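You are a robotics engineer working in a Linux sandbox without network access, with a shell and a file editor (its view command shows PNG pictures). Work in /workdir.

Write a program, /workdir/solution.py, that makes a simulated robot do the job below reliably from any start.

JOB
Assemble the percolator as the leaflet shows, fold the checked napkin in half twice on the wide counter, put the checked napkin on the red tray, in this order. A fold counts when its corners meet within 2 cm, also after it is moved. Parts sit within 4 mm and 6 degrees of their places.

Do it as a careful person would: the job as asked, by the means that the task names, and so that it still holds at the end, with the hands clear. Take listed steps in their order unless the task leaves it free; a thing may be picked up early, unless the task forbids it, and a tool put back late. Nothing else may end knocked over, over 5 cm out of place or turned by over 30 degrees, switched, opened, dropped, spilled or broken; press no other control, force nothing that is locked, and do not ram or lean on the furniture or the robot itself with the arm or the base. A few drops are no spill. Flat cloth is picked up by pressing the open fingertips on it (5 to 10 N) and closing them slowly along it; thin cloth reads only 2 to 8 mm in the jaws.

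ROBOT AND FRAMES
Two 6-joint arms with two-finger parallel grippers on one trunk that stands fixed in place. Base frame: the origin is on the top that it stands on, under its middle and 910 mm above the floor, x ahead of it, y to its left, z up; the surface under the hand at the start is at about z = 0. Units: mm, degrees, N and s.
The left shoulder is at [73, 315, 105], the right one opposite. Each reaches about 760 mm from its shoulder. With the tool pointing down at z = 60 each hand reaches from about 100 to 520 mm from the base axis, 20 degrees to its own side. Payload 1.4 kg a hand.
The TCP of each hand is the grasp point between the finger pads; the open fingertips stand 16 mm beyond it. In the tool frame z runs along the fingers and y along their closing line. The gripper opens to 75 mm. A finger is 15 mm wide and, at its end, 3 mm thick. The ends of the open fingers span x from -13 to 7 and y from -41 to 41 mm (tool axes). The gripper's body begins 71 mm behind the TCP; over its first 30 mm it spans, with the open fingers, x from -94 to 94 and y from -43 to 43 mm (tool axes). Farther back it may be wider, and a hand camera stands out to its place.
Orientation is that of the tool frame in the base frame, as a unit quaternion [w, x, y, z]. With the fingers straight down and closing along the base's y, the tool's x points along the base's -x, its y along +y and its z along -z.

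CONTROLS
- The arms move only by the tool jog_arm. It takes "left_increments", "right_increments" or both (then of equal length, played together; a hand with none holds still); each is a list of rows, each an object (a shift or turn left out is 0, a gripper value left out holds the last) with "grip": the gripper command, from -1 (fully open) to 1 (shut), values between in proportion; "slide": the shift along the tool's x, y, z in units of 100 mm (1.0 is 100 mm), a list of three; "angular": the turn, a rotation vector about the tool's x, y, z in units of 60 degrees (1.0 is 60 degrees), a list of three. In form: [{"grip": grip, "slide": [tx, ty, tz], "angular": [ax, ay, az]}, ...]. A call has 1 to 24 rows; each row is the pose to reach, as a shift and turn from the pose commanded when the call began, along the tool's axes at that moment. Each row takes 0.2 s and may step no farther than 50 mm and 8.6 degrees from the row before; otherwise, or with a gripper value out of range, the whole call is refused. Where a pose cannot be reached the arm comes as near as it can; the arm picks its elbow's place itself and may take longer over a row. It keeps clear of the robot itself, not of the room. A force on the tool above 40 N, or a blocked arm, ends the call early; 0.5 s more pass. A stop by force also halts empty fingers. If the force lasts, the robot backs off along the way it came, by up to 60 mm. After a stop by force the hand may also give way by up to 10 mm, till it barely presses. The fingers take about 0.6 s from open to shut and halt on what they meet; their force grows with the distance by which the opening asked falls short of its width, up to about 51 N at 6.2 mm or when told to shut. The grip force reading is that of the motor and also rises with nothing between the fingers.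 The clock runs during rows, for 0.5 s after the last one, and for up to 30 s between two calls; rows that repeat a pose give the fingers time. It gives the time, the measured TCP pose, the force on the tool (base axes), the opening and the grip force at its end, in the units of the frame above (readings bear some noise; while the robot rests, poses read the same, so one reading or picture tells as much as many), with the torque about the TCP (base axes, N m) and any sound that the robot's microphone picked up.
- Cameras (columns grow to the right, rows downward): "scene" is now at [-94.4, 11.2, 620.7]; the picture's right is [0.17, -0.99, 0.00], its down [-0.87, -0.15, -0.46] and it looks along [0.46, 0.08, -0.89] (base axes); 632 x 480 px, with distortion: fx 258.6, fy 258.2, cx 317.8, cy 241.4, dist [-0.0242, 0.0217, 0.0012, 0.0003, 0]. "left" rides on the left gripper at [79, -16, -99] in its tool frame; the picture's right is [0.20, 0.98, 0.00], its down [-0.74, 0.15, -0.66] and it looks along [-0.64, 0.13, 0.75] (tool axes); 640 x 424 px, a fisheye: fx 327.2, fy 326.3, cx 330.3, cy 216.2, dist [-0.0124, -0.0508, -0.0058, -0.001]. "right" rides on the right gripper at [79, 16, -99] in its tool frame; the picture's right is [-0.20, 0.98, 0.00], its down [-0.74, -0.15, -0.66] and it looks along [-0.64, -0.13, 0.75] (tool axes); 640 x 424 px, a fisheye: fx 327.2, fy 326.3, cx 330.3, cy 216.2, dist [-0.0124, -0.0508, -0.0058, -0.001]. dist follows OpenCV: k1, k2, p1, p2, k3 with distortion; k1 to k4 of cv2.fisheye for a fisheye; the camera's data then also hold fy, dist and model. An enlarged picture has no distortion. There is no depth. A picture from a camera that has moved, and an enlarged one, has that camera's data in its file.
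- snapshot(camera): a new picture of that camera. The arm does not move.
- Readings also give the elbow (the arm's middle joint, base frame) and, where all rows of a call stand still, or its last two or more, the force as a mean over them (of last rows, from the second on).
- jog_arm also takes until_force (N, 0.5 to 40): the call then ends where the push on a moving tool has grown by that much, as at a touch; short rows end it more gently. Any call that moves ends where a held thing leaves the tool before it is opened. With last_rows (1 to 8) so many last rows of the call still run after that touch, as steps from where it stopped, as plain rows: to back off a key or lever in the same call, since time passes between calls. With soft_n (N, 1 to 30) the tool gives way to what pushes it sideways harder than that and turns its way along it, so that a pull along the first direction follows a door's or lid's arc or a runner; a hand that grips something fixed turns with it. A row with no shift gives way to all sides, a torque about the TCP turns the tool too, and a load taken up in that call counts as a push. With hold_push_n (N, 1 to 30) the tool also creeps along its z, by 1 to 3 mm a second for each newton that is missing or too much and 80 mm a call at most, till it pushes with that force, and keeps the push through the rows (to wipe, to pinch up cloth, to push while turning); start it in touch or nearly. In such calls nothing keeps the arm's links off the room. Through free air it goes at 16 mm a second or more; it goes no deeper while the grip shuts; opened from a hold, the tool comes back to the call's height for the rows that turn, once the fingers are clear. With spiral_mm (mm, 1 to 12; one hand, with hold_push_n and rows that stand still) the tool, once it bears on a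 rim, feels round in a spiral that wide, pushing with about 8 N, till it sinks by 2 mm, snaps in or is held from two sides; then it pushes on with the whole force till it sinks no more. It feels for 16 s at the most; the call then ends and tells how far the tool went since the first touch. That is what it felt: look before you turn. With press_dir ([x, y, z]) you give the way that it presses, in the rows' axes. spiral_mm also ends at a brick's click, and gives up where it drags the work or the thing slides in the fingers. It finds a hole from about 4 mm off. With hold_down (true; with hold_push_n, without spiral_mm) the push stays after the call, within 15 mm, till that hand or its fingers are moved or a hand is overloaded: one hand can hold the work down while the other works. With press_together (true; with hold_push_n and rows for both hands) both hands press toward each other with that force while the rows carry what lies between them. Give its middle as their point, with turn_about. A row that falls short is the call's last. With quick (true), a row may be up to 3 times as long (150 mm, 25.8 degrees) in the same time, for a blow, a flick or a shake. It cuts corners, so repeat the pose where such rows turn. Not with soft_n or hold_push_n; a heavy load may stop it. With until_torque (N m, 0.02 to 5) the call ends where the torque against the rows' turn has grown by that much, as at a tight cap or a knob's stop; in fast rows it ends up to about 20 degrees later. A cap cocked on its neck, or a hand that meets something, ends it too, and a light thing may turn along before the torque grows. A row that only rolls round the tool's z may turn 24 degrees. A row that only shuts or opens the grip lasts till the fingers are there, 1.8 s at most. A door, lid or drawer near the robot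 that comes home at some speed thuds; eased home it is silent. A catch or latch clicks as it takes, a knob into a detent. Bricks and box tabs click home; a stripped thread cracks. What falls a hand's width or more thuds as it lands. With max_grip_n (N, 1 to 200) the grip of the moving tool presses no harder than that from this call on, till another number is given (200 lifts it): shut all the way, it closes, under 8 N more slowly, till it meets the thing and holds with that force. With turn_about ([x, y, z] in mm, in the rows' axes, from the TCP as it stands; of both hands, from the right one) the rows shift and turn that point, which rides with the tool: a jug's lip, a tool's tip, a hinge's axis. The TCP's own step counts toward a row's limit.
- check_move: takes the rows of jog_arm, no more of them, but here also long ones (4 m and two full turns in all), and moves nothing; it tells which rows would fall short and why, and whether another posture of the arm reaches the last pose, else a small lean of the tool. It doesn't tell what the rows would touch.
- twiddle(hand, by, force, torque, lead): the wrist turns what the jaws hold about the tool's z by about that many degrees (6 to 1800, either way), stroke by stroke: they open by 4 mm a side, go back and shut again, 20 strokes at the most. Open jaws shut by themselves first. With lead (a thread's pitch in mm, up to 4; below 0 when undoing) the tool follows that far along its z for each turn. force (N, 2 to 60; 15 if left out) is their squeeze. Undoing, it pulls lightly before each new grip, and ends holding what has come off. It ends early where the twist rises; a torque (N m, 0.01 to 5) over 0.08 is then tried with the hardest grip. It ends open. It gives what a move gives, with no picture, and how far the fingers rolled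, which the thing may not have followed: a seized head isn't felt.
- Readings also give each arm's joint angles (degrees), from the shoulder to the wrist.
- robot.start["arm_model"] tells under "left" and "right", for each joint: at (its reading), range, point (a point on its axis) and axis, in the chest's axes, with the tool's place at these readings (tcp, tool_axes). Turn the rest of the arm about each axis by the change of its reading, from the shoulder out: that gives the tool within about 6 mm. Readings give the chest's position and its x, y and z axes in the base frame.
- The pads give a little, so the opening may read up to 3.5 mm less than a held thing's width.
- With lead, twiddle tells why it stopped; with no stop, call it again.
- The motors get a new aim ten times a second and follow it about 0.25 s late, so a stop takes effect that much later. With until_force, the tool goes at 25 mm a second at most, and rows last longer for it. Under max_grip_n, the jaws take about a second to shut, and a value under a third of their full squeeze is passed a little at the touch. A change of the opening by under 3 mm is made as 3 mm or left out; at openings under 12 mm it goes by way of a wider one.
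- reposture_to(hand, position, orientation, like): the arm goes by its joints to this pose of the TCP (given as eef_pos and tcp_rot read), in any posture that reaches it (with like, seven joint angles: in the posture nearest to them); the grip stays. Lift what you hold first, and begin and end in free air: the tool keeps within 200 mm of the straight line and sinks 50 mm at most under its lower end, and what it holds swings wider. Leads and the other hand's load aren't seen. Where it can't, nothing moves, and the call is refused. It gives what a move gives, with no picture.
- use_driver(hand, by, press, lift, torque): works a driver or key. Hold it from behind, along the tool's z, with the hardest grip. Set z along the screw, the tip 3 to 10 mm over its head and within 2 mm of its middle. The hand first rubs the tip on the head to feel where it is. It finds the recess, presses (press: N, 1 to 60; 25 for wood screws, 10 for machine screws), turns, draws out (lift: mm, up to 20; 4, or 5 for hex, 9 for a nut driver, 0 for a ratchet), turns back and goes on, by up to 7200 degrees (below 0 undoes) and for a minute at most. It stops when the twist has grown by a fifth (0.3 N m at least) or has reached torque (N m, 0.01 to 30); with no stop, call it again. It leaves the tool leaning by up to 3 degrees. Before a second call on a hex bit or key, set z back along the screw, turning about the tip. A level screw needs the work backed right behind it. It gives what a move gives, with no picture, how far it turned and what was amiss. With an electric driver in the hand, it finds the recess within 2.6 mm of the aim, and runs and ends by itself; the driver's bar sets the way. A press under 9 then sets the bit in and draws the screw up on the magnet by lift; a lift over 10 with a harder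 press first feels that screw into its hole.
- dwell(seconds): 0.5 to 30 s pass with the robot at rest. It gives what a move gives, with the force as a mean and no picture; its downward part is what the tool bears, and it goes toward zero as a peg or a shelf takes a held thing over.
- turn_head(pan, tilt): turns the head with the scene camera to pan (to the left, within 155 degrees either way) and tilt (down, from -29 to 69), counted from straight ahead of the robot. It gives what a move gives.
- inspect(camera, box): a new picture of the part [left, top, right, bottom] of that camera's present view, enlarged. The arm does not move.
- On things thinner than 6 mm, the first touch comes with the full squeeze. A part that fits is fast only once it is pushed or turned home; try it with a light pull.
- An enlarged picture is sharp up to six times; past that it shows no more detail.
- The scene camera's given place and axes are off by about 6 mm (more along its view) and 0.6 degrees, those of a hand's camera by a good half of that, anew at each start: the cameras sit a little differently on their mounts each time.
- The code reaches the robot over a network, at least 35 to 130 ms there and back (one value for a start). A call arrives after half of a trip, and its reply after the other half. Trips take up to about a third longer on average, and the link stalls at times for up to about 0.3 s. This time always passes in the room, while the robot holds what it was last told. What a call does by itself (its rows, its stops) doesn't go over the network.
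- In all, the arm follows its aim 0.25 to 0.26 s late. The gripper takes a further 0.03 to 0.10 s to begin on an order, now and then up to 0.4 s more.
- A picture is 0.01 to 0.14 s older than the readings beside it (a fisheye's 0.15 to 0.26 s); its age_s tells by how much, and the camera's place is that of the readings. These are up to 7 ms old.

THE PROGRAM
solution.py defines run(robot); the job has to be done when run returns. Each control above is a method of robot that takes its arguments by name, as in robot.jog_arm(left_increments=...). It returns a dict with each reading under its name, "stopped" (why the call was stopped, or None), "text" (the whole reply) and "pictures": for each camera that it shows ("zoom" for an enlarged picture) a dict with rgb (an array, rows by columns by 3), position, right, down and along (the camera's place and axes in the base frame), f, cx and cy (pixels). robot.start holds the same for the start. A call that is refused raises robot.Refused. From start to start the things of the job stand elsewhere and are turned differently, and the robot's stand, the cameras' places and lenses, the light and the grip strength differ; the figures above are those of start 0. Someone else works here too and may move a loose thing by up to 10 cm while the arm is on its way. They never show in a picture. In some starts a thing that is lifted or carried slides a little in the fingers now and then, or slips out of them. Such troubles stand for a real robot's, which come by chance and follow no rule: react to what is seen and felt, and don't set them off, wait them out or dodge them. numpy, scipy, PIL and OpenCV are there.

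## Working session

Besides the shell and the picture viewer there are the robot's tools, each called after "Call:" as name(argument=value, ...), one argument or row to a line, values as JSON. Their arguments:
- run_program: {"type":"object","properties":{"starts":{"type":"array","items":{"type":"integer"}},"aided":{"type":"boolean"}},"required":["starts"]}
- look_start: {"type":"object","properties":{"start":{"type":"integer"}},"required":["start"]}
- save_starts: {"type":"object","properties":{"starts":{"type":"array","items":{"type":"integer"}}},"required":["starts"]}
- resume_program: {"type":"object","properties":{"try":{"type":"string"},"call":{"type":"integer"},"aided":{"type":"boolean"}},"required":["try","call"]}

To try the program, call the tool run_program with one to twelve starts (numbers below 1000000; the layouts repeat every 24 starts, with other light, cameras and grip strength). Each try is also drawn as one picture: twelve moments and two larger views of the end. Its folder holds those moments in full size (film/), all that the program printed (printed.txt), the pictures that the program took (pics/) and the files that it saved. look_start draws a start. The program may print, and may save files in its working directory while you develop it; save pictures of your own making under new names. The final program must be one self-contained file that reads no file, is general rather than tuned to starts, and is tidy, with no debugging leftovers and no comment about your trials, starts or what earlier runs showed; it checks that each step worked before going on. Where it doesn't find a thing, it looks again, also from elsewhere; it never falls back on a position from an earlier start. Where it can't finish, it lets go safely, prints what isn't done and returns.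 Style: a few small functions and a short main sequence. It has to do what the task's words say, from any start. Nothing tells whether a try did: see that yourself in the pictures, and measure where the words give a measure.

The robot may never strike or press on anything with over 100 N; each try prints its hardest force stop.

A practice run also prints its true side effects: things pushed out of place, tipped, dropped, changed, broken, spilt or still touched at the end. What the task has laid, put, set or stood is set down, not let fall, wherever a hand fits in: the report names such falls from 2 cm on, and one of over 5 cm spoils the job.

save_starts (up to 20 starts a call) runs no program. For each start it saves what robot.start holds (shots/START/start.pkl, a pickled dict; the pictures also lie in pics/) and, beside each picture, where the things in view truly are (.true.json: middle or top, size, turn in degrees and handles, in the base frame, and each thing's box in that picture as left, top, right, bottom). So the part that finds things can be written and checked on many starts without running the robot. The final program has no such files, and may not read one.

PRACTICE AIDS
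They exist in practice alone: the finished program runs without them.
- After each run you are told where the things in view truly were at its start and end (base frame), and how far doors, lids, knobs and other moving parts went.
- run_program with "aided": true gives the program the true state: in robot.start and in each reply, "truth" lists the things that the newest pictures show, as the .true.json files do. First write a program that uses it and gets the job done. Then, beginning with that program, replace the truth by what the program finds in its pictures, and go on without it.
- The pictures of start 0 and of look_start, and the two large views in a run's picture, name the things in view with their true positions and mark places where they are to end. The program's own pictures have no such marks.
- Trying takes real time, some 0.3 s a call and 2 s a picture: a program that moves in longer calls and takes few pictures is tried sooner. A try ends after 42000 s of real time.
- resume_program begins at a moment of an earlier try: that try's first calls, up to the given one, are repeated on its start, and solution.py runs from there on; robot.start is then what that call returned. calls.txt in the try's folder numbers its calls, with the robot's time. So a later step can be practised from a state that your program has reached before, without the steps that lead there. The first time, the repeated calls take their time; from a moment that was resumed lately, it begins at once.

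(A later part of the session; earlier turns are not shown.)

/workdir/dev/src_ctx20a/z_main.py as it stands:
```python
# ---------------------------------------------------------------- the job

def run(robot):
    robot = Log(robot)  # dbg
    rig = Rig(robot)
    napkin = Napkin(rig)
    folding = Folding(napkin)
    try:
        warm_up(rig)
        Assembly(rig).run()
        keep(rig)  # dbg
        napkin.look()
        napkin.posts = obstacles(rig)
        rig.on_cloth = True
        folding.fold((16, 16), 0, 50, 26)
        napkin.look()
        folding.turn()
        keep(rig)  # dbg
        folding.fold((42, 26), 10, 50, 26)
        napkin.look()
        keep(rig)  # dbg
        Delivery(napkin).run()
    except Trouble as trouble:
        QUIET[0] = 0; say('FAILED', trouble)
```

View /workdir/pics/m.png

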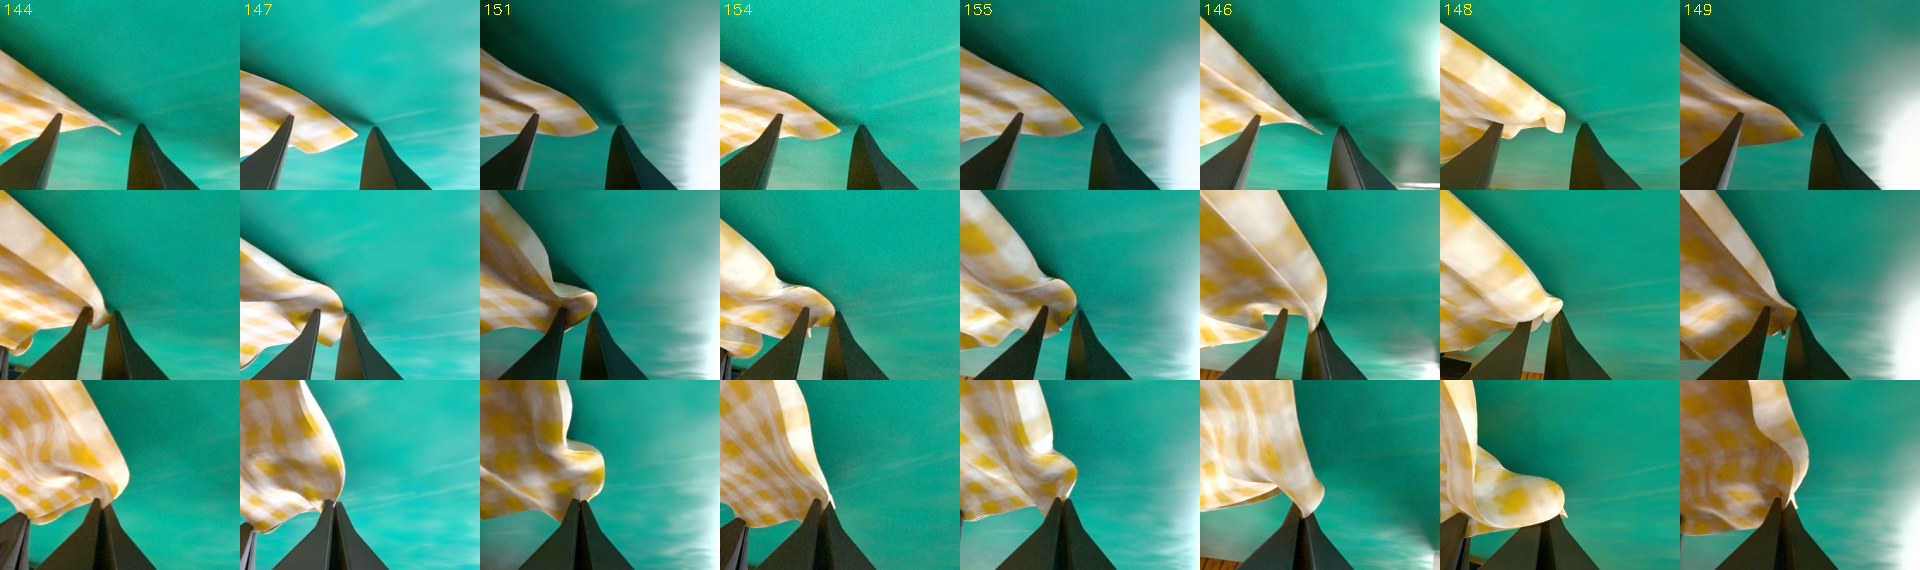

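```bash
cd /workdir && python3 - <<'E'
import cv2,glob,numpy as np
rows=[]
for n in (151,154):
    im=cv2.imread(f'runs/143_start{n}/film.png'); h,w=im.shape[:2]; print(im.shape)
    rows.append(cv2.resize(im[int(h*0.6):],(1400,int(1400*0.4*h/w))))
cv2.imwrite('pics/m.png',np.vstack(rows))
E
grep -h "^approach left\|^touch left\|^cal l" runs/143_start15[145]/out.txt | tail -42 | cut -c1-60 | tr '\n' ';' | sed 's/approach left/A/g;s/touch left/t/g'
```

```text
(1000, 1280, 3)
(1000, 1280, 3)
t 4.32;t 0.14;t 3.56;A [271.1 -83.4] 345 0 32.21;t 0.89;A [172.9 67.1] 345 0 38.06;t 1.59;t 1.47;t 1.14;A [277.6 -75.9] 240 0 42.31;t 2.03;A [200.1 67.3] 15 0 30.14;t -1.21;A [192.7 184.2] -12.24 1 4.75;t 4.92;t -0.30;t 4.76;A [238.1 -70.3] 30 0 36.22;t 2.03;A [233.3 103. ] 30 0 44.27;t 0.09;A [283.3 227.4] -17.93 0 59.74;t 2.10;A [345.9 407.6] 105 0 75.00;t 1.04;
```

View /workdir/pics/m.png

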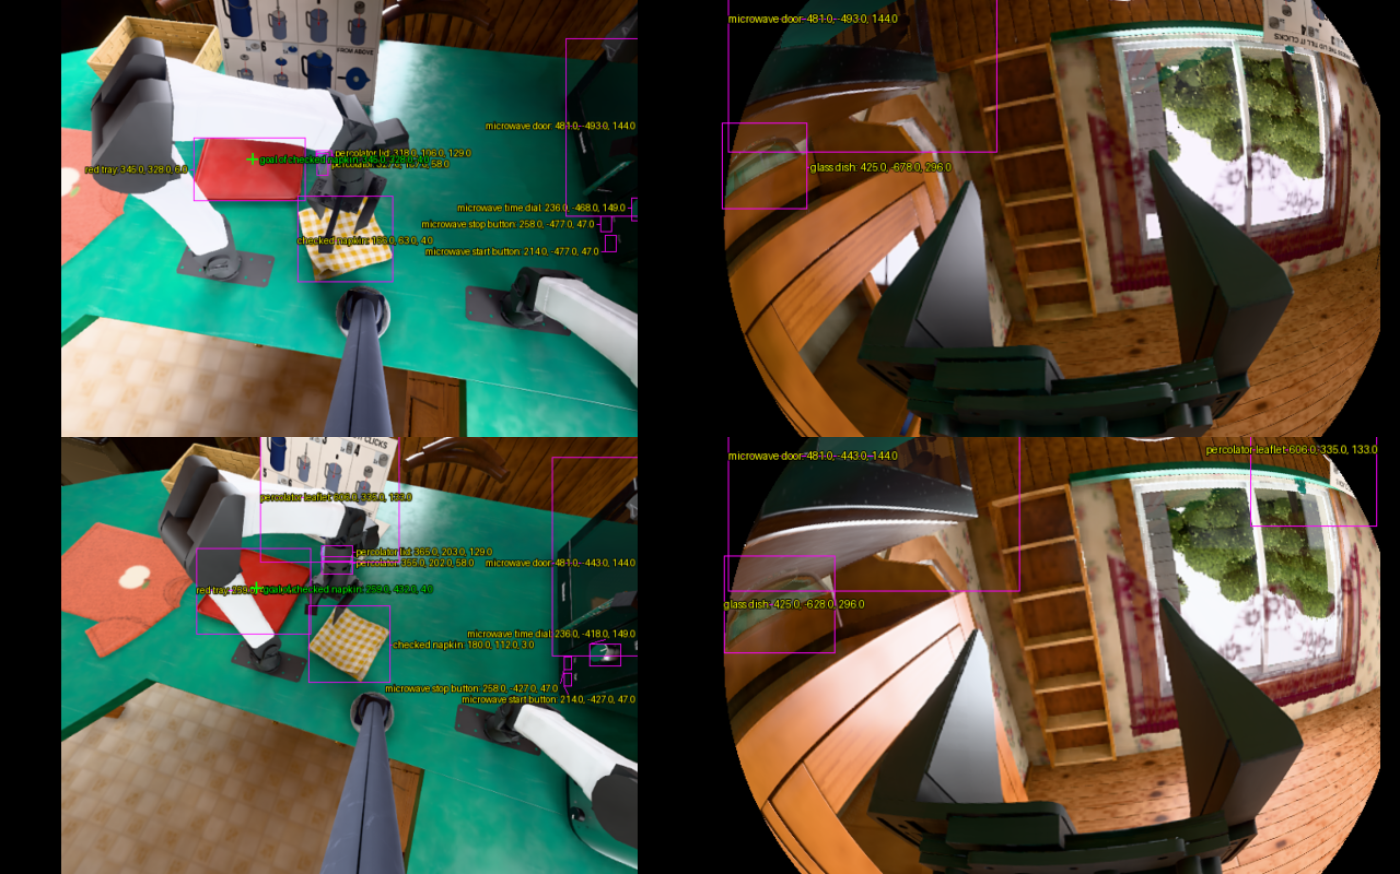

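```bash
cd /workdir && wc -l dev/src/*.py && cat dev/src/f_folding.py
```

```text
  198 dev/src/a_geometry.py
  272 dev/src/b_robot.py
  168 dev/src/c_parts.py
  245 dev/src/d_assembly.py
  142 dev/src/e_cloth_vision.py
  438 dev/src/f_folding.py
  114 dev/src/g_delivery.py
   29 dev/src/z_main.py
 1606 total
# ---------------------------------------------------------------- handling the napkin

PRESS, OPENING = 9, 60  # the force of the fingertips on the cloth, and the opening that a pinch begins with
LEVEL = -1  # the tilt at which both fingers bear about alike once they press
LANDING = 275  # x of the fingertips when they have laid a fold down
ON_CLOTH = lattice(range(-30, 26, 5), [LEVEL], [0])
IN_AIR = lattice(range(-30, 51, 5), range(-10, 61, 10), [0])
AT_CORNER = {'left': lattice((25, 35), [-7.5], (40, 50)), 'right': lattice((0, 10), [-7.5], [-35])}
BITE, SCRAPE = 38, 10  # the opening and the force with which a corner is scraped up
LYING = np.array([177, 164])  # how long the lying half looks on its right and left side when the corners will meet
LIFT, INSET = 130, 8  # where the fingertips hold a corner: over the counter while the crease forms, and in from the side
SIDE = 343  # of the open napkin
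AMPLE = 22  # room for a hand


def slanted(arm, p, forward, lean, tilt, swing):
    """The pose with the tips at p that closes along `forward` turned by the swing, tilts that way and leans inward."""
    yaw = heading(forward) + swing
    return tilted(tips_at(p, yaw - 90 * arm.sign, lean), towards(yaw), tilt)


def upper_side(T):
    """The way from the lower finger of a tilted hand to the upper one."""
    return T[:3, 1] * np.sign(T[2, 1])


def plan_hands(points, forward, wishes, stances, posts):
    """For both hands, the stances (lean, tilt, skew) nearest to the wished ones that leave them room; and that room."""
    rooms, bodies, costs = [], [], []
    for arm, p in points.items():
        room, body = zip(*(arm.clearance(slanted(arm, p, forward, *stance), posts) for stance in stances))
        rooms.append(np.array(room))
        bodies.append(np.array(body))
        costs.append(np.sum(((stances - wishes[arm]) / [20, 15, 12]) ** 2, 1) + 0.5 * np.maximum(15 - rooms[-1], 0))
    a, b = bodies[0][:, None, :, None], bodies[1][:, None]
    apart = np.min(norm(a[..., :3] - b[..., :3]) - a[..., 3] - b[..., 3], (2, 3)) - 40
    i, j = np.unravel_index(np.argmin(costs[0][:, None] + costs[1] + 0.5 * np.maximum(30 - apart, 0)), apart.shape)
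    return dict(zip(points, stances[[i, j]])), min(rooms[0][i], rooms[1][j], apart[i, j])


def roomiest(arm, poses, posts):
    """The room that the hand has in the best of the poses, earlier ones preferred, and the index of that one."""
    best = (-np.inf, 0)
    for i, T in enumerate(poses):
        if best[0] < AMPLE - i:
            best = max(best, (min(arm.clearance(T, posts)[0], AMPLE) - i, i))
    return best


def motion(centre, move, angle):
    """A level motion that turns things about the centre and shifts them."""
    return rigid(about_z(angle), centre + move) @ rigid(p=-centre)


def oblong_room(poses, half, posts):
    """The room between the posts and an oblong with these half sides at the poses (x, y, heading)."""
    room = np.inf
    for place, radius, _ in posts:
        d = (place[0] - poses[..., 0] + 1j * (place[1] - poses[..., 1])) * np.exp(-1j * np.radians(poses[..., 2]))
        dx, dy = np.abs(d.real) - half[0], np.abs(d.imag) - half[1]
        room = np.minimum(room, np.hypot(np.maximum(dx, 0), np.maximum(dy, 0)) + np.minimum(np.maximum(dx, dy), 0) - radius)
    return room


class Napkin:
    """Where the napkin lies, and the ways of sliding it."""

    def __init__(self, rig):
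        self.rig = rig
        self.posts = self.seen = self.rim = self.corners = None

    def look(self, near=None):
        """Find the napkin, on the counter's right part or near a given place, and what stands round it."""
        self.seen = overview(self.rig, COUNTER if near is None else plane(near - 200, near + 200, 1, 2))
        self.rim = silhouette(self.seen)
        self.corners = corners_of(self.rim)
        self.C = report(self)  # dbg

    @property
    def middle(self):
        return self.corners.mean(0)

    @property
    def forward(self):
        near_left, near_right, far_right, far_left = self.corners
        return unit(far_left - near_left + far_right - near_right)

    @property
    def sides(self):
        """The napkin's lengths away from the robot and across."""
        edges = norm(self.corners - np.roll(self.corners, 1, 0))
        return np.array([edges[::2].mean(), edges[1::2].mean()])

    @property
    def barriers(self):
        """The posts that the lying napkin can run into."""
        bases = [(arm.base + [0, y, 0], 50 - abs(y) / 4, 0) for arm in self.rig.arms for y in (-65, 0, 65)]
        return self.posts[:1] + self.posts[-3:] + bases

    def edge(self, p, way):
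        """The point where the napkin ends, going that way from p."""
        offsets = self.rim - p
        reach = offsets[np.abs(offsets @ np.cross(way, UP)) < 25] @ way
        return p + way * np.median(reach[reach > 0])

    def check(self, arms, sigma):
        if not all(calibrate(arm, self.seen, sigma) for arm in arms):
            raise Trouble('the napkin is not where it was seen')

    def approach(self, arm, p, yaws, motions, width):
        """Press the open fingers on the cloth at p, in the pose that leaves the hand most room during the motions."""
        rig, poses = self.rig, [tips_at(p, yaw, lean) for yaw in yaws for lean in (0, -15, 15, -30, 30)]
        rooms = [min(arm.clearance(M @ T, self.posts)[0] for M in [rigid(p=UP * 30), *motions]) for T in poses]
        best = np.argmax(np.minimum(rooms, 20) - [60 * T[2, 2] - 0.02 * arm.solve(T)[1] for T in poses])
        say('  approach', arm.side, p[:2], yaws[best // 5], best % 5, rooms[best])  # dbg
        if rooms[best] < -10:
            raise Trouble('there is no room for the hand')
        rig.go({arm: arm.swing(arm.raised(poses[best], 210))}, width=width)
        rig.go({arm: arm.raised(poses[best], 110)})
        self.check([arm], 3)
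        rig.go({arm: arm.raised(poses[best], 55)}, step=25)
        rig.settle({arm: shift(poses[best], UP * 22)}, 2, step=25)
        rig.touch(arm, p[2] + 1, PRESS, 10)

    def slide(self, arm, p, motions, yaws=np.arange(0, 360, 15)):
        """Press on the cloth at p and take it through the motions; its layers keep their places on each other."""
        self.approach(arm, p, yaws, [np.eye(4), *motions[::-3]], 75)
        arm.log = []  # dbg
        first = arm.pose
        for M in [*motions, motions[-1]]:
            self.rig.level([arm], PRESS)
            step = motion(arm.tip, (apply(M @ first, TIP) - arm.tip) * FLAT, np.degrees(gap(arm.pose, M @ first)[5]))
            self.rig.go({arm: step @ arm.pose}, 12, 5, hold_push_n=PRESS, press_dir=downward(arm), hold_down=True)
        say('  slid', (gap(first, arm.pose) * [1, 1, 1, 57, 57, 57])[[0, 1, 5]].round(), len(arm.log))  # dbg
        self.rig.go({arm: shift(arm.pose, UP * 45)}, step=15)
        self.rig.rise(arm, 200)

    def arrange(self, half, twist, hands, places, cost):
        """Slide the napkin to a place (x, y, heading) of low cost where each hand has room in one of its poses on it."""
        def worth(place):
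            T = rigid(about_z(place[2]), place * FLAT)
            room = min(oblong_room(place, half, self.barriers) + 20, AMPLE)
            for arm, poses in hands.items():
                room = min(room, roomiest(arm, T @ poses, self.posts)[0]) if room > -20 else room
            return room - cost(place)

        goal = max(places, key=worth)
        for margin in (8, 12, 16, 24, 32):
            length, width = self.sides
            now = at_height(self.middle, heading(self.forward) + 90 * (length < 0.75 * width))
            say('arr', *now.round().astype(int), round(worth(now)), '>', *goal.astype(int), round(worth(goal)))  # dbg
            if worth(now) > worth(goal) - margin:
                return
            change = goal - now + UP * twist * np.clip((goal - now)[2] / 3, -1, 1)
            motions = [motion(self.middle, step * FLAT, step[2]) for step in np.linspace(0, change, int(norm(change) / 11) + 3)[1:]]
            self.slide(self.rig.right, self.middle, motions, now[2] + (np.arange(0, 360, 30) if half[0] == half[1] else np.array([90, 270, 290])))
            self.look()
        raise Trouble('the napkin does not slide to where there is room')


class Folding:
    """Folds the napkin by pinching it up along its middle with both hands and laying it down doubled."""

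    def __init__(self, napkin):
        self.rig, self.napkin = napkin.rig, napkin

    def grips(self):
        """The points near the middle of the left and right edge at which the hands pinch."""
        napkin = self.napkin
        across = np.cross(UP, napkin.forward)
        return {arm: napkin.edge(napkin.middle, across * arm.sign) - across * arm.sign * 16 for arm in self.rig.arms}

    def route(self, grips, forward, stances, steps):
        """The hands' poses at each step (ahead, height, tilt) from the grip points, each planned from the one before."""
        paths = {arm: [] for arm in grips}
        for ahead, height, tilts in steps:
            points = {arm: p + forward * ahead + UP * height for arm, p in grips.items()}
            wishes = {arm: (stances[arm][0], tilt, 0) for arm, tilt in zip(grips, np.broadcast_to(tilts, 2))}
            stances, room = plan_hands(points, forward, wishes, IN_AIR, self.napkin.posts)
            if room < 8: say('  tight', ahead, height, *stances.values(), room)  # dbg
            for arm in grips:
                paths[arm].append(slanted(arm, points[arm], forward, *stances[arm]))
        return paths

    def descend(self, grips, stances, opening):
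        """Bring the open hands just over the grip points, checking on the way that they see the napkin where it was."""
        rig, forward = self.rig, self.napkin.forward
        paths = self.route(grips, forward, stances, [(0, 80, 0), (0, 130, 0), (0, 240, 30)])
        low = {arm: slanted(arm, grips[arm], forward, *stances[arm]) for arm in grips}
        rig.go({arm: arm.swing(path[2]) for arm, path in paths.items()}, width=75)
        rig.go({arm: path[1] for arm, path in paths.items()})
        for arm in grips:
            if not arm.mount.any():
                arm.find_mount()
        self.napkin.check(grips, 0.5)
        rig.go({arm: [paths[arm][0], shift(low[arm], UP * 30)] for arm in grips}, step=25, width=opening)
        self.napkin.check(grips, 0.5)
        rig.settle({arm: shift(T, UP * 10) for arm, T in low.items()}, 1.2, step=25)
        return low

    def pinch(self, opening, press_till):
        """Press the fingertips on the cloth, gather a ridge between them, and shut them on it."""
        rig, arms = self.rig, self.rig.arms
        for arm in arms:
            arm.log = []  # dbg
            rig.touch(arm, 0, PRESS, 8, hold_down=True)
        for width in range(opening - 12, max(press_till, 12) - 1, -12):
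            rig.level(arms, PRESS)
            for arm in arms: arm.log.append(0)  # dbg
            rig.jog(dict.fromkeys(arms, [jog_row(np.eye(4), width + more) for more in (8, 4, 0, 0)]),
                    hold_push_n=PRESS, press_dir=downward(*arms), hold_down=True)
        say('level', *[str(a.log).replace(',', '') for a in arms]); [close(a, 'o') for a in arms]  # dbg
        if press_till:
            for arm in arms:
                rig.push(arm, 1, 10)
        options = {} if press_till else dict(hold_push_n=PRESS, press_dir=downward(*arms))
        while not rig.jog(dict.fromkeys(arms, [jog_row(np.eye(4), 0)] * 3), **options):
            pass
        say('pinch', *[arm.width for arm in arms])  # dbg
        if min(arm.width for arm in arms) < 1:
            raise Trouble('the fingers catch no cloth')

    def touch_down(self):
        """Feel for the lying cloth, as the hands' heights are not known well where they lay it down."""
        for arm in self.rig.arms:
            self.rig.touch(arm, 3, 2, 6)

    def let_go(self, forward, stances):
        """Raise the upper fingers of the tilted hands off the cloth, and draw the lower ones out from under it."""
        rig = self.rig
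        opened = {arm: shift(arm.pose, 18 * upper_side(arm.pose)) for arm in rig.arms}
        rig.go(opened, step=8, width=38)
        close(rig.right, 'e')  # dbg
        clear = {arm: apply(T, TIP) - 25 * unit(T[:3, 2] * FLAT) for arm, T in opened.items()}
        rig.go(self.route(clear, forward, stances, [(0, 10, 45), (-10, 30, 45), (20, 145, 45)]), step=15)

    def landing(self):
        """The place between the pot and the microwave where a fold is laid down."""
        pot, (wall, radius, _) = self.napkin.posts[0][0], self.napkin.posts[-1]
        return np.array([LANDING, min((pot[1] - 44 + wall[1] + radius) / 2, -150), 0])

    def first_fold(self):
        """Pinch the napkin up along its middle till both halves hang, and lay it down doubled."""
        rig, napkin, hang = self.rig, self.napkin, SIDE / 2 - 10
        hands = {arm: [slanted(arm, [0, arm.sign * 155, 0], towards(0), lean, LEVEL, 0) for lean in (-25, -15, 0, 10, 20)] for arm in rig.arms}
        now = at_height(napkin.middle, heading(napkin.forward))
        napkin.arrange((175, 175), 14, hands, now + lattice(range(-120, 21, 20), range(-75, 46, 15), (0, -10, 10)),
                       lambda place: norm((place - now) * [0.06, 0.06, 0.5]))
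        keep(rig)  # dbg
        grips, forward = self.grips(), napkin.forward
        stances, room = plan_hands(grips, forward, dict.fromkeys(grips, (0, LEVEL, 0)), ON_CLOTH, napkin.posts)
        say('stances', *stances.values(), room)  # dbg
        low = self.descend(grips, stances, 50)
        self.pinch(50, 26)
        apart = {arm: np.cross(UP, forward) * arm.sign * 4 for arm in grips}
        grips = {arm: p + apart[arm] for arm, p in grips.items()}
        rig.go({arm: shift(T, UP * 55 + apart[arm]) for arm, T in low.items()}, step=15)
        rig.go(self.route(grips, forward, stances, [(0, 70, 0), (0, 110, 10), (0, hang + 20, 30)]), step=15)
        half = norm(np.subtract(*grips.values())) / 2
        ends = {arm: self.landing() + [0, arm.sign * half, 0] for arm in grips}
        steps = [(hang + 45, hang + 20, 40), (hang + 25, hang, 40), (hang - 20, hang - 20, 40), (hang - 60, hang - 52, 40), (10, 20, 45), (0, 13, 45)]
        paths = self.route(ends, towards(0), stances, steps)
        rig.go({arm: path[0] for arm, path in paths.items()}, step=15)
        rig.go({arm: path[1:] for arm, path in paths.items()}, step=15)
        self.touch_down()
        rig.settle({arm: path[-1] for arm, path in paths.items()}, 2.5, step=10)
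        self.let_go(towards(0), stances)

    def second_fold(self):
        """Turn the doubled napkin lengthwise, take its far corners, draw it out a little, and lay them on the near ones."""
        rig, napkin, arms = self.rig, self.napkin, self.rig.arms[::-1]
        hands = {arm: [slanted(arm, [160, arm.sign * 75, 0], towards(0), *stance) for stance in AT_CORNER[arm.side]] for arm in arms}
        napkin.arrange((175, 88), 5, hands, lattice((280, 295, 310), range(-260, -110, 10), (0, 8, 16, 24)),
                       lambda place: norm((place - self.landing() - [20, 25, 0]) * [0.3, 0.05, 0.4]))
        keep(rig)  # dbg
        grips = {arm: Corner(napkin, arm, corner).take() for arm, corner in zip(arms, napkin.corners[2:])}
        rel(napkin, 'held', rig.right.tip, rig.left.tip); keep(rig, 'held', napkin.corners, napkin.C, napkin.posts, FIRST, list(grips.values()))  # dbg
        Flip(self, grips).run()


class Flip:
    """Turns the far half over by its held corners. Where the crease forms decides whether the corners meet."""

    def __init__(self, folding, grips):
        self.folding, self.rig, self.grips = folding, folding.rig, grips
        self.forward, self.stances = folding.napkin.forward, dict.fromkeys(grips, (30, 0, 0))
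        self.corner = folding.napkin.corners[1] + self.forward * 130  # the loose corner of the lying half
        self.span = norm(np.subtract(*grips.values()))
        self.slack = np.array([0.0, 6.0])  # by how much the right and the left hand keep inside the usual arc

    def look(self, within):
        """Follow the lying half's loose corner, and tell where the crease's ends are if they show."""
        middle = self.corner + about_z(45) @ self.forward * 120
        view = self.rig.scene(middle[0] + np.array([-150, 130]), middle[1] + np.array([-150, 150]))
        seen = layers(view, plane(middle - 180, middle + 180, 1, 1))
        rim, ways = silhouette(seen, 0.03), [about_z(angle) @ self.forward for angle in (-145, -40, 40)]
        corner, *crease = (p if stands_free(seen, p := outermost(rim, way), way) else p * np.nan for way in ways)
        if norm(corner - self.corner) < within:
            self.corner = corner
        warp(self, view, crease, self.excess(crease))  # dbg
        return crease

    def excess(self, crease):
        """How much too long the lying half is on the right and on the left; a hidden end is taken to be like the other."""
        sides = crease - self.corner
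        excess = sides @ (unit(sides[0]) if np.isfinite(sides).all() else self.forward) - LYING
        known = np.abs(excess) < 45
        return np.where(known, excess, excess[known].sum())

    def lead(self, steps):
        """Take the held corners through the steps (ahead of the lying corner, height, tilt)."""
        left, paths = np.cross(UP, self.forward), {arm: [] for arm in self.grips}
        for step in steps:
            inward = unit(self.forward * (SIDE / 2 - step[0]) - UP * (step[1] - 15))
            ends = self.corner + left * INSET + [0 * UP, left * self.span + UP * 8] + np.outer(self.slack, inward)
            for arm, path in self.folding.route(dict(zip(paths, ends)), self.forward, self.stances, [step]).items():
                paths[arm] += path
        self.rig.go(paths, step=12)
        self.rig.settle({arm: path[-1] for arm, path in paths.items()}, 3, step=12)

    def draw_out(self):
        """Drag the napkin forward by its raised end. The nearer that brings the other end, the deeper the grips are."""
        closer = {arm: p - np.cross(UP, self.forward) * arm.sign * 4 for arm, p in self.grips.items()}
        self.rig.go(self.folding.route(closer, self.forward, self.stances, [(-10, 60, 20), (15, 100, 30), (58, LIFT - 4, 40)]), step=12)
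        self.look(100)
        return np.clip(252 - (self.rig.right.tip - self.corner) @ self.forward, -5, 25)

    def turn_over(self):
        self.lead([(160, LIFT, 30)])
        self.look(50)
        self.lead([(112, 100, 30), (75, 65, 40)])
        seen_from_afar = self.corner
        with suppress(Trouble):
            self.corner = corner_seen(self.rig.right, self.corner, about_z(-145) @ self.forward, 25)
        self.lead([(42, 34, 40), (22, 15, (20, 40))])
        self.corner = seen_from_afar
        return self.excess(self.look(25))

    def run(self):
        depth = self.draw_out()
        self.slack, self.span = self.slack + 0.6 * depth - 3, self.span - 0.7 * max(depth, 0)
        for attempt in range(3):
            excess = self.turn_over()
            if attempt == 2 or max(abs(excess[0]), abs(excess[1] - excess[0]) / 2) < 10 + 2 * attempt:
                break
            self.lead([(75, 65, 30), (160, LIFT - 10, 30)])
            self.slack = self.slack - np.clip(0.7 * excess, -14, 14)
            self.lead([(230, LIFT - 10, 30), (262 - depth + self.slack[0], LIFT, 40)])
        self.span -= 5 + 0.4 * depth
        self.lead([(22, 15, 40)])
        rig = self.rig; hand(rig.right, 'd'); hand(rig.left, 'd'); say('lay', *LOG); rel(self.folding.napkin, 'down', rig.right.tip); keep(rig, 'down', self.forward)  # dbg
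        self.folding.let_go(self.forward, self.stances)


class Corner:
    """A far corner of the doubled napkin, and the hand that takes it."""

    def __init__(self, napkin, arm, place):
        self.rig, self.napkin, self.arm, self.place = napkin.rig, napkin, arm, place
        stances = AT_CORNER[arm.side]
        room, best = roomiest(arm, [slanted(arm, place - napkin.forward * 12, napkin.forward, *stance) for stance in stances], napkin.posts)
        if room < 0:
            raise Trouble('there is no room for the hand')
        self.stance = stances[best]
        self.out = about_z(self.stance[2]) @ napkin.forward

    def pose(self, distance, z):
        """The hand's pose at the height z, with the open outer finger that far beyond the corner."""
        p = self.place + self.out * (distance - BITE / 2)
        return self.arm.raised(slanted(self.arm, p, self.napkin.forward, *self.stance), z)

    @property
    def slope(self):
        """The tilt that the hand really has; it nears zero as the inner finger comes down on the cloth."""
        closing = self.arm.pose[:3, 1]
        return np.degrees(np.arcsin(closing[2] * np.sign(closing @ self.out)))

    def locate(self):
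        """Find the counter's height and the corner's place from close by."""
        rig, arm = self.rig, self.arm
        rig.go({arm: self.pose(15, 45)}, step=10, width=BITE)
        self.place = corner_seen(arm, self.place, self.out, 40)
        rig.settle({arm: self.pose(15, 18)}, 3, step=15)
        rig.touch(arm, 0, 4, 8)
        self.place = corner_seen(arm, self.place, self.out, 40)
        if rig.robot.truth and arm is rig.right: FIRST.setdefault('map', (self.place - nap(rig)[0][0]) * FLAT)  # dbg
        rig.go({arm: shift(arm.pose, UP * 25)}, step=10)
        return self.place

    def drag(self, distances, widths):
        arm = self.arm
        rows = [jog_row(inv(arm.pose) @ shift(arm.pose, -self.out * d), width) for d, width in zip(distances, widths)]
        self.rig.jog({arm: rows}, hold_push_n=SCRAPE, press_dir=downward(arm), hold_down=True)

    def scrape(self):
        """Sweep the corner into the jaws. The soft wrist, bent by the drag, keeps the outer finger under both layers."""
        rig, arm = self.rig, self.arm
        rig.settle({arm: self.pose(5, 8)}, step=10)
        rig.push(arm, SCRAPE, 6, hold_down=True)
        start = arm.tip
        self.log = [round((start - self.place) @ self.out + BITE / 2), round((start - self.place) @ np.cross(UP, self.out))]; note = lambda: self.log.append((round(10 * self.slope), round((start - arm.tip) @ self.out)))  # dbg
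        for _ in range(10):
            if (start - arm.tip) @ self.out < (3 if self.slope > -3.7 else 14):
                self.drag((3, 6, 9), [None] * 3)
        note(); close(arm, 'a' if arm is rig.right else 'A')  # dbg
        self.drag(np.arange(1, 7) * 1.5, BITE - np.arange(1, 7) * 4)
        note(); close(arm, 'b' if arm is rig.right else 'B')  # dbg
        rig.jaws(arm, 0, 0)

    def is_held(self):
        """Lift the corner and look whether a layer has stayed behind."""
        rig, arm = self.rig, self.arm
        rig.go({arm: shift(arm.pose, UP * 35 + self.out * 20)}, step=10)
        rig.go({arm: self.pose(-35, 50)}, step=10)
        rim = silhouette(layers(arm.look(), plane(self.place - 90, self.place + 90, 1, 1)), 0.05)
        cleared = (self.place - outermost(rim, self.out)) @ self.out
        say('scrape', arm.side[0], str(self.log).replace(' ', ''), arm.width, round(cleared), ints(in_tool(self.napkin)) * (arm is rig.right)); close(arm, 'c' if arm is rig.right else 'C')  # dbg
        return arm.width > 0.5 and cleared > (27 if arm is rig.left else 32)

    def take(self):
        """Get hold of the corner with all its layers, lean the hand out of the other's way, and tell where it is."""
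        rig, arm = self.rig, self.arm
        rig.go({arm: arm.swing(self.pose(15, 220))}, width=BITE)
        rig.go({arm: self.pose(15, 120)})
        calibrate(arm, self.napkin.seen, 2)
        home = self.locate()
        for _ in range(5):
            self.scrape()
            if self.is_held():
                self.place, self.stance = home, (30, 0, self.stance[2] / 2)
                rig.go({arm: self.pose(-9, 20)}, step=10)
                return home - self.out * 20
            rig.go({arm: self.pose(-11, 8)}, step=8)
            self.stance = self.stance * [1, 0, 1] + [0, -6.5, 0]
            self.locate()
        raise Trouble('the fingers do not catch the corner')
```

```bash
cd /workdir && cat dev/src/g_delivery.py dev/src/z_main.py
```

```text
# ---------------------------------------------------------------- the way to the tray

HALF = 90  # half the side of the twice folded napkin
POSES = np.stack(np.meshgrid(np.arange(100, 500, 10), np.arange(-300, 300, 10), np.arange(-30, 140, 6), indexing='ij'), -1)
STEPS = lattice(*[(-1, 0, 1)] * 3).astype(int)


def tightness(room):
    return 1 + (np.maximum(25 - room, 0) / 8) ** 2


def pull_cost(poses, tray, posts, base):
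    """How bad it is to pull the napkin straight ahead from these poses on to the tray."""
    angle, places = np.radians(poses[..., 2]), poses * FLAT
    ways = np.stack([np.cos(angle), np.sin(angle), 0 * angle], -1)
    ahead, aside = np.sum((tray[:3, 3] - places) * ways, -1), np.cross(ways, tray[:3, 3] - places)[..., 2]
    rooms = [oblong_room(poses + ways * ahead[..., None] * f, (HALF, HALF), posts) for f in np.linspace(0, 1, 10)]
    cramped = np.maximum(195 - norm(places + ways * HALF / 2 - base), 0) + np.maximum(15 - off_tray(tray, places + ways * (HALF + 20)), 0)
    return 2 * np.abs(ahead) / 10 * np.mean(tightness(np.array(rooms)), 0) + (aside / 8) ** 2 + cramped + 1e3 * ((ahead < 0) | (poses[..., 2] > 100))


def plan_lane(pose, tray, posts, base):
    """The poses (x, y, heading) through which the napkin slides to where it is best pulled on to the tray."""
    square = lattice(*[np.linspace(-TRAY_HALF, TRAY_HALF, 9)] * 2, [0])
    rim = [(p, -10, 0) for p in apply(tray, square[np.abs(square).max(1) == TRAY_HALF])]
    costs, stop = tightness(oblong_room(POSES, (HALF, HALF), posts + rim)), pull_cost(POSES, tray, posts, base)
    to_go, lengths = stop, 0.5 * norm(STEPS)
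    for _ in range(90):
        to_go = np.minimum(stop, costs + grey_erosion(to_go, structure=-lengths.reshape(3, 3, 3), mode='nearest'))
    index, path = np.unravel_index(norm(POSES - pose).argmin(), stop.shape), [pose]
    while to_go[index] < stop[index] - 4 * (len(path) == 1):
        options = np.clip(index + STEPS, 0, np.array(stop.shape) - 1)
        index = tuple(options[np.argmin(to_go[tuple(options.T)] + lengths)])
        path.append(POSES[index])
    return uniform_filter1d(np.array(path + path[-1:] * 2, float), 5, axis=0, mode='nearest') if path[1:] else []


class Delivery:
    """Takes the folded napkin to the tray. It stays lying all the way, as its layers would slip if it hung."""

    def __init__(self, napkin):
        self.rig, self.napkin = napkin.rig, napkin
        self.heading, self.tray = 0, None  # the way that the second crease faces

    def look(self, near):
        """Find the napkin, and which of its sides is the second crease."""
        self.napkin.look(near)
        self.heading += (heading(self.napkin.forward) - self.heading + 45) % 90 - 45

    def stage(self):
        """Slide the napkin round the pot, crease first, till it lies before the tray."""
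        rig, napkin = self.rig, self.napkin
        posts = napkin.barriers
        for _ in range(10):
            pose = at_height(napkin.middle, self.heading)
            path = plan_lane(pose, self.tray, posts, rig.left.base)
            if len(path) < 5:
                return
            arm = rig.right if pose[1] < -120 else rig.left
            reach = np.maximum(norm((path - pose) * FLAT) / 170, (path[:, 1] + 170) / 100 * (arm is rig.right))
            path = path[np.maximum.accumulate(reach) < 1]
            say('lane', pose.round(), path[-1].round(), oblong_room(path, (HALF, HALF), posts).min())  # dbg
            napkin.slide(arm, napkin.middle, [motion(napkin.middle, (step - pose) * FLAT, step[2] - pose[2]) for step in path])
            self.heading += 0.85 * (path[-1, 2] - pose[2])
            self.look(path[-1] * FLAT)
        raise Trouble('the napkin does not get to the tray')

    def pull(self):
        """Pin the napkin behind its crease, roll the crease up against that finger, and draw it over the tray's rim."""
        rig, napkin, arm, way = self.rig, self.napkin, self.rig.left, towards(self.heading)
        pin = napkin.edge(napkin.middle, way) - way * 42
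        move = (self.tray[:3, 3] - napkin.middle) * FLAT
        napkin.approach(arm, pin + way * OPENING / 2, self.heading + np.array([-90, 90]),
                        [rigid(p=way * d + UP * 35) for d in (-30, 50, 130)], OPENING)
        close(arm, 'g')  # dbg
        rows = [jog_row(inv(arm.pose) @ shift(arm.pose, way * (max(width, 8) - OPENING) / 2), width)
                for width in (*range(OPENING, 12, -4), 0, 0, 0)]
        try:
            rig.jog({arm: rows}, hold_push_n=PRESS, press_dir=downward(arm))
        except Trouble:
            rig.jaws(arm, 0, 0)
        say('rolled', arm.width); close(arm, 'g')  # dbg
        if arm.width > 1:
            held = arm.pose
            rig.go({arm: shift(held, UP * 40)}, step=10)
            moves = [way * (move @ way) * f for f in (0.1, 0.3, 0.5, 0.7)] + [move]
            rig.go({arm: [arm.raised(shift(held, d), 35) for d in moves]}, step=8)
            rig.go({arm: arm.raised(shift(held, move), TRAY_FLOOR + 10)}, step=8)
            shot(rig, 'x'); close(arm, 'g')  # dbg
        rig.jaws(arm, 20, 40, 60)
        rig.rise(arm, 200)
        self.look(self.tray[:3, 3] * FLAT)

    def tidy(self):
        """Slide the napkin clear of the tray's rim."""
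        napkin = self.napkin
        for _ in range(3):
            say('tidy', off_tray(self.tray, napkin.rim).max())  # dbg
            if off_tray(self.tray, napkin.rim).max() < -12:
                return
            move = (self.tray[:3, 3] - napkin.middle) * FLAT
            angle = (heading(self.tray[:3, 0]) - self.heading + 45) % 90 - 45
            napkin.slide(self.rig.left, at_height(napkin.middle, TRAY_FLOOR),
                         [motion(napkin.middle, move * f, angle * f) for f in np.linspace(0.2, 1, 5)])
            self.look(self.tray[:3, 3] * FLAT)

    def run(self):
        self.look(self.napkin.middle)
        self.tray = find_tray(self.rig.scene((110, 620), (90, 640), (0, 20)))
        self.stage()
        self.pull()
        self.tidy()


# ---------------------------------------------------------------- the job

def run(robot):
    robot = robot if robot.start['t'] > 1 else Log(robot)  # dbg
    rig = resume(robot) if robot.start['t'] > 1 else Rig(robot)
    napkin = Napkin(rig)
    folding = Folding(napkin)
    def pic(tag): m = napkin.middle; cv2.imwrite(f's999_{tag}.jpg', cv2.resize(rig.scene(m[0] + np.array([-130, 130]), m[1] + np.array([-150, 150])).rgb[..., ::-1].astype(np.uint8), (632, 480)))
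    try:
        if robot.start['t'] < 1:
            warm_up(rig)
            Assembly(rig).run()
            keep(rig); say('assembled #', rig.robot.n)  # dbg
        napkin.look()
        napkin.posts = obstacles(rig)
        rig.on_cloth = True
        if napkin.sides.min() > 250:
            folding.first_fold()
            napkin.look()
        if napkin.sides.max() > 250:
            napkin.posts = obstacles(rig)
            folding.second_fold()
            napkin.look()
        pic('z'); keep(rig)  # dbg
        napkin.posts = obstacles(rig)
        Delivery(napkin).run()
        pic('y')  # dbg
    except Trouble as trouble:
        QUIET[0] = 0; say('FAILED', trouble, *LOG)
```

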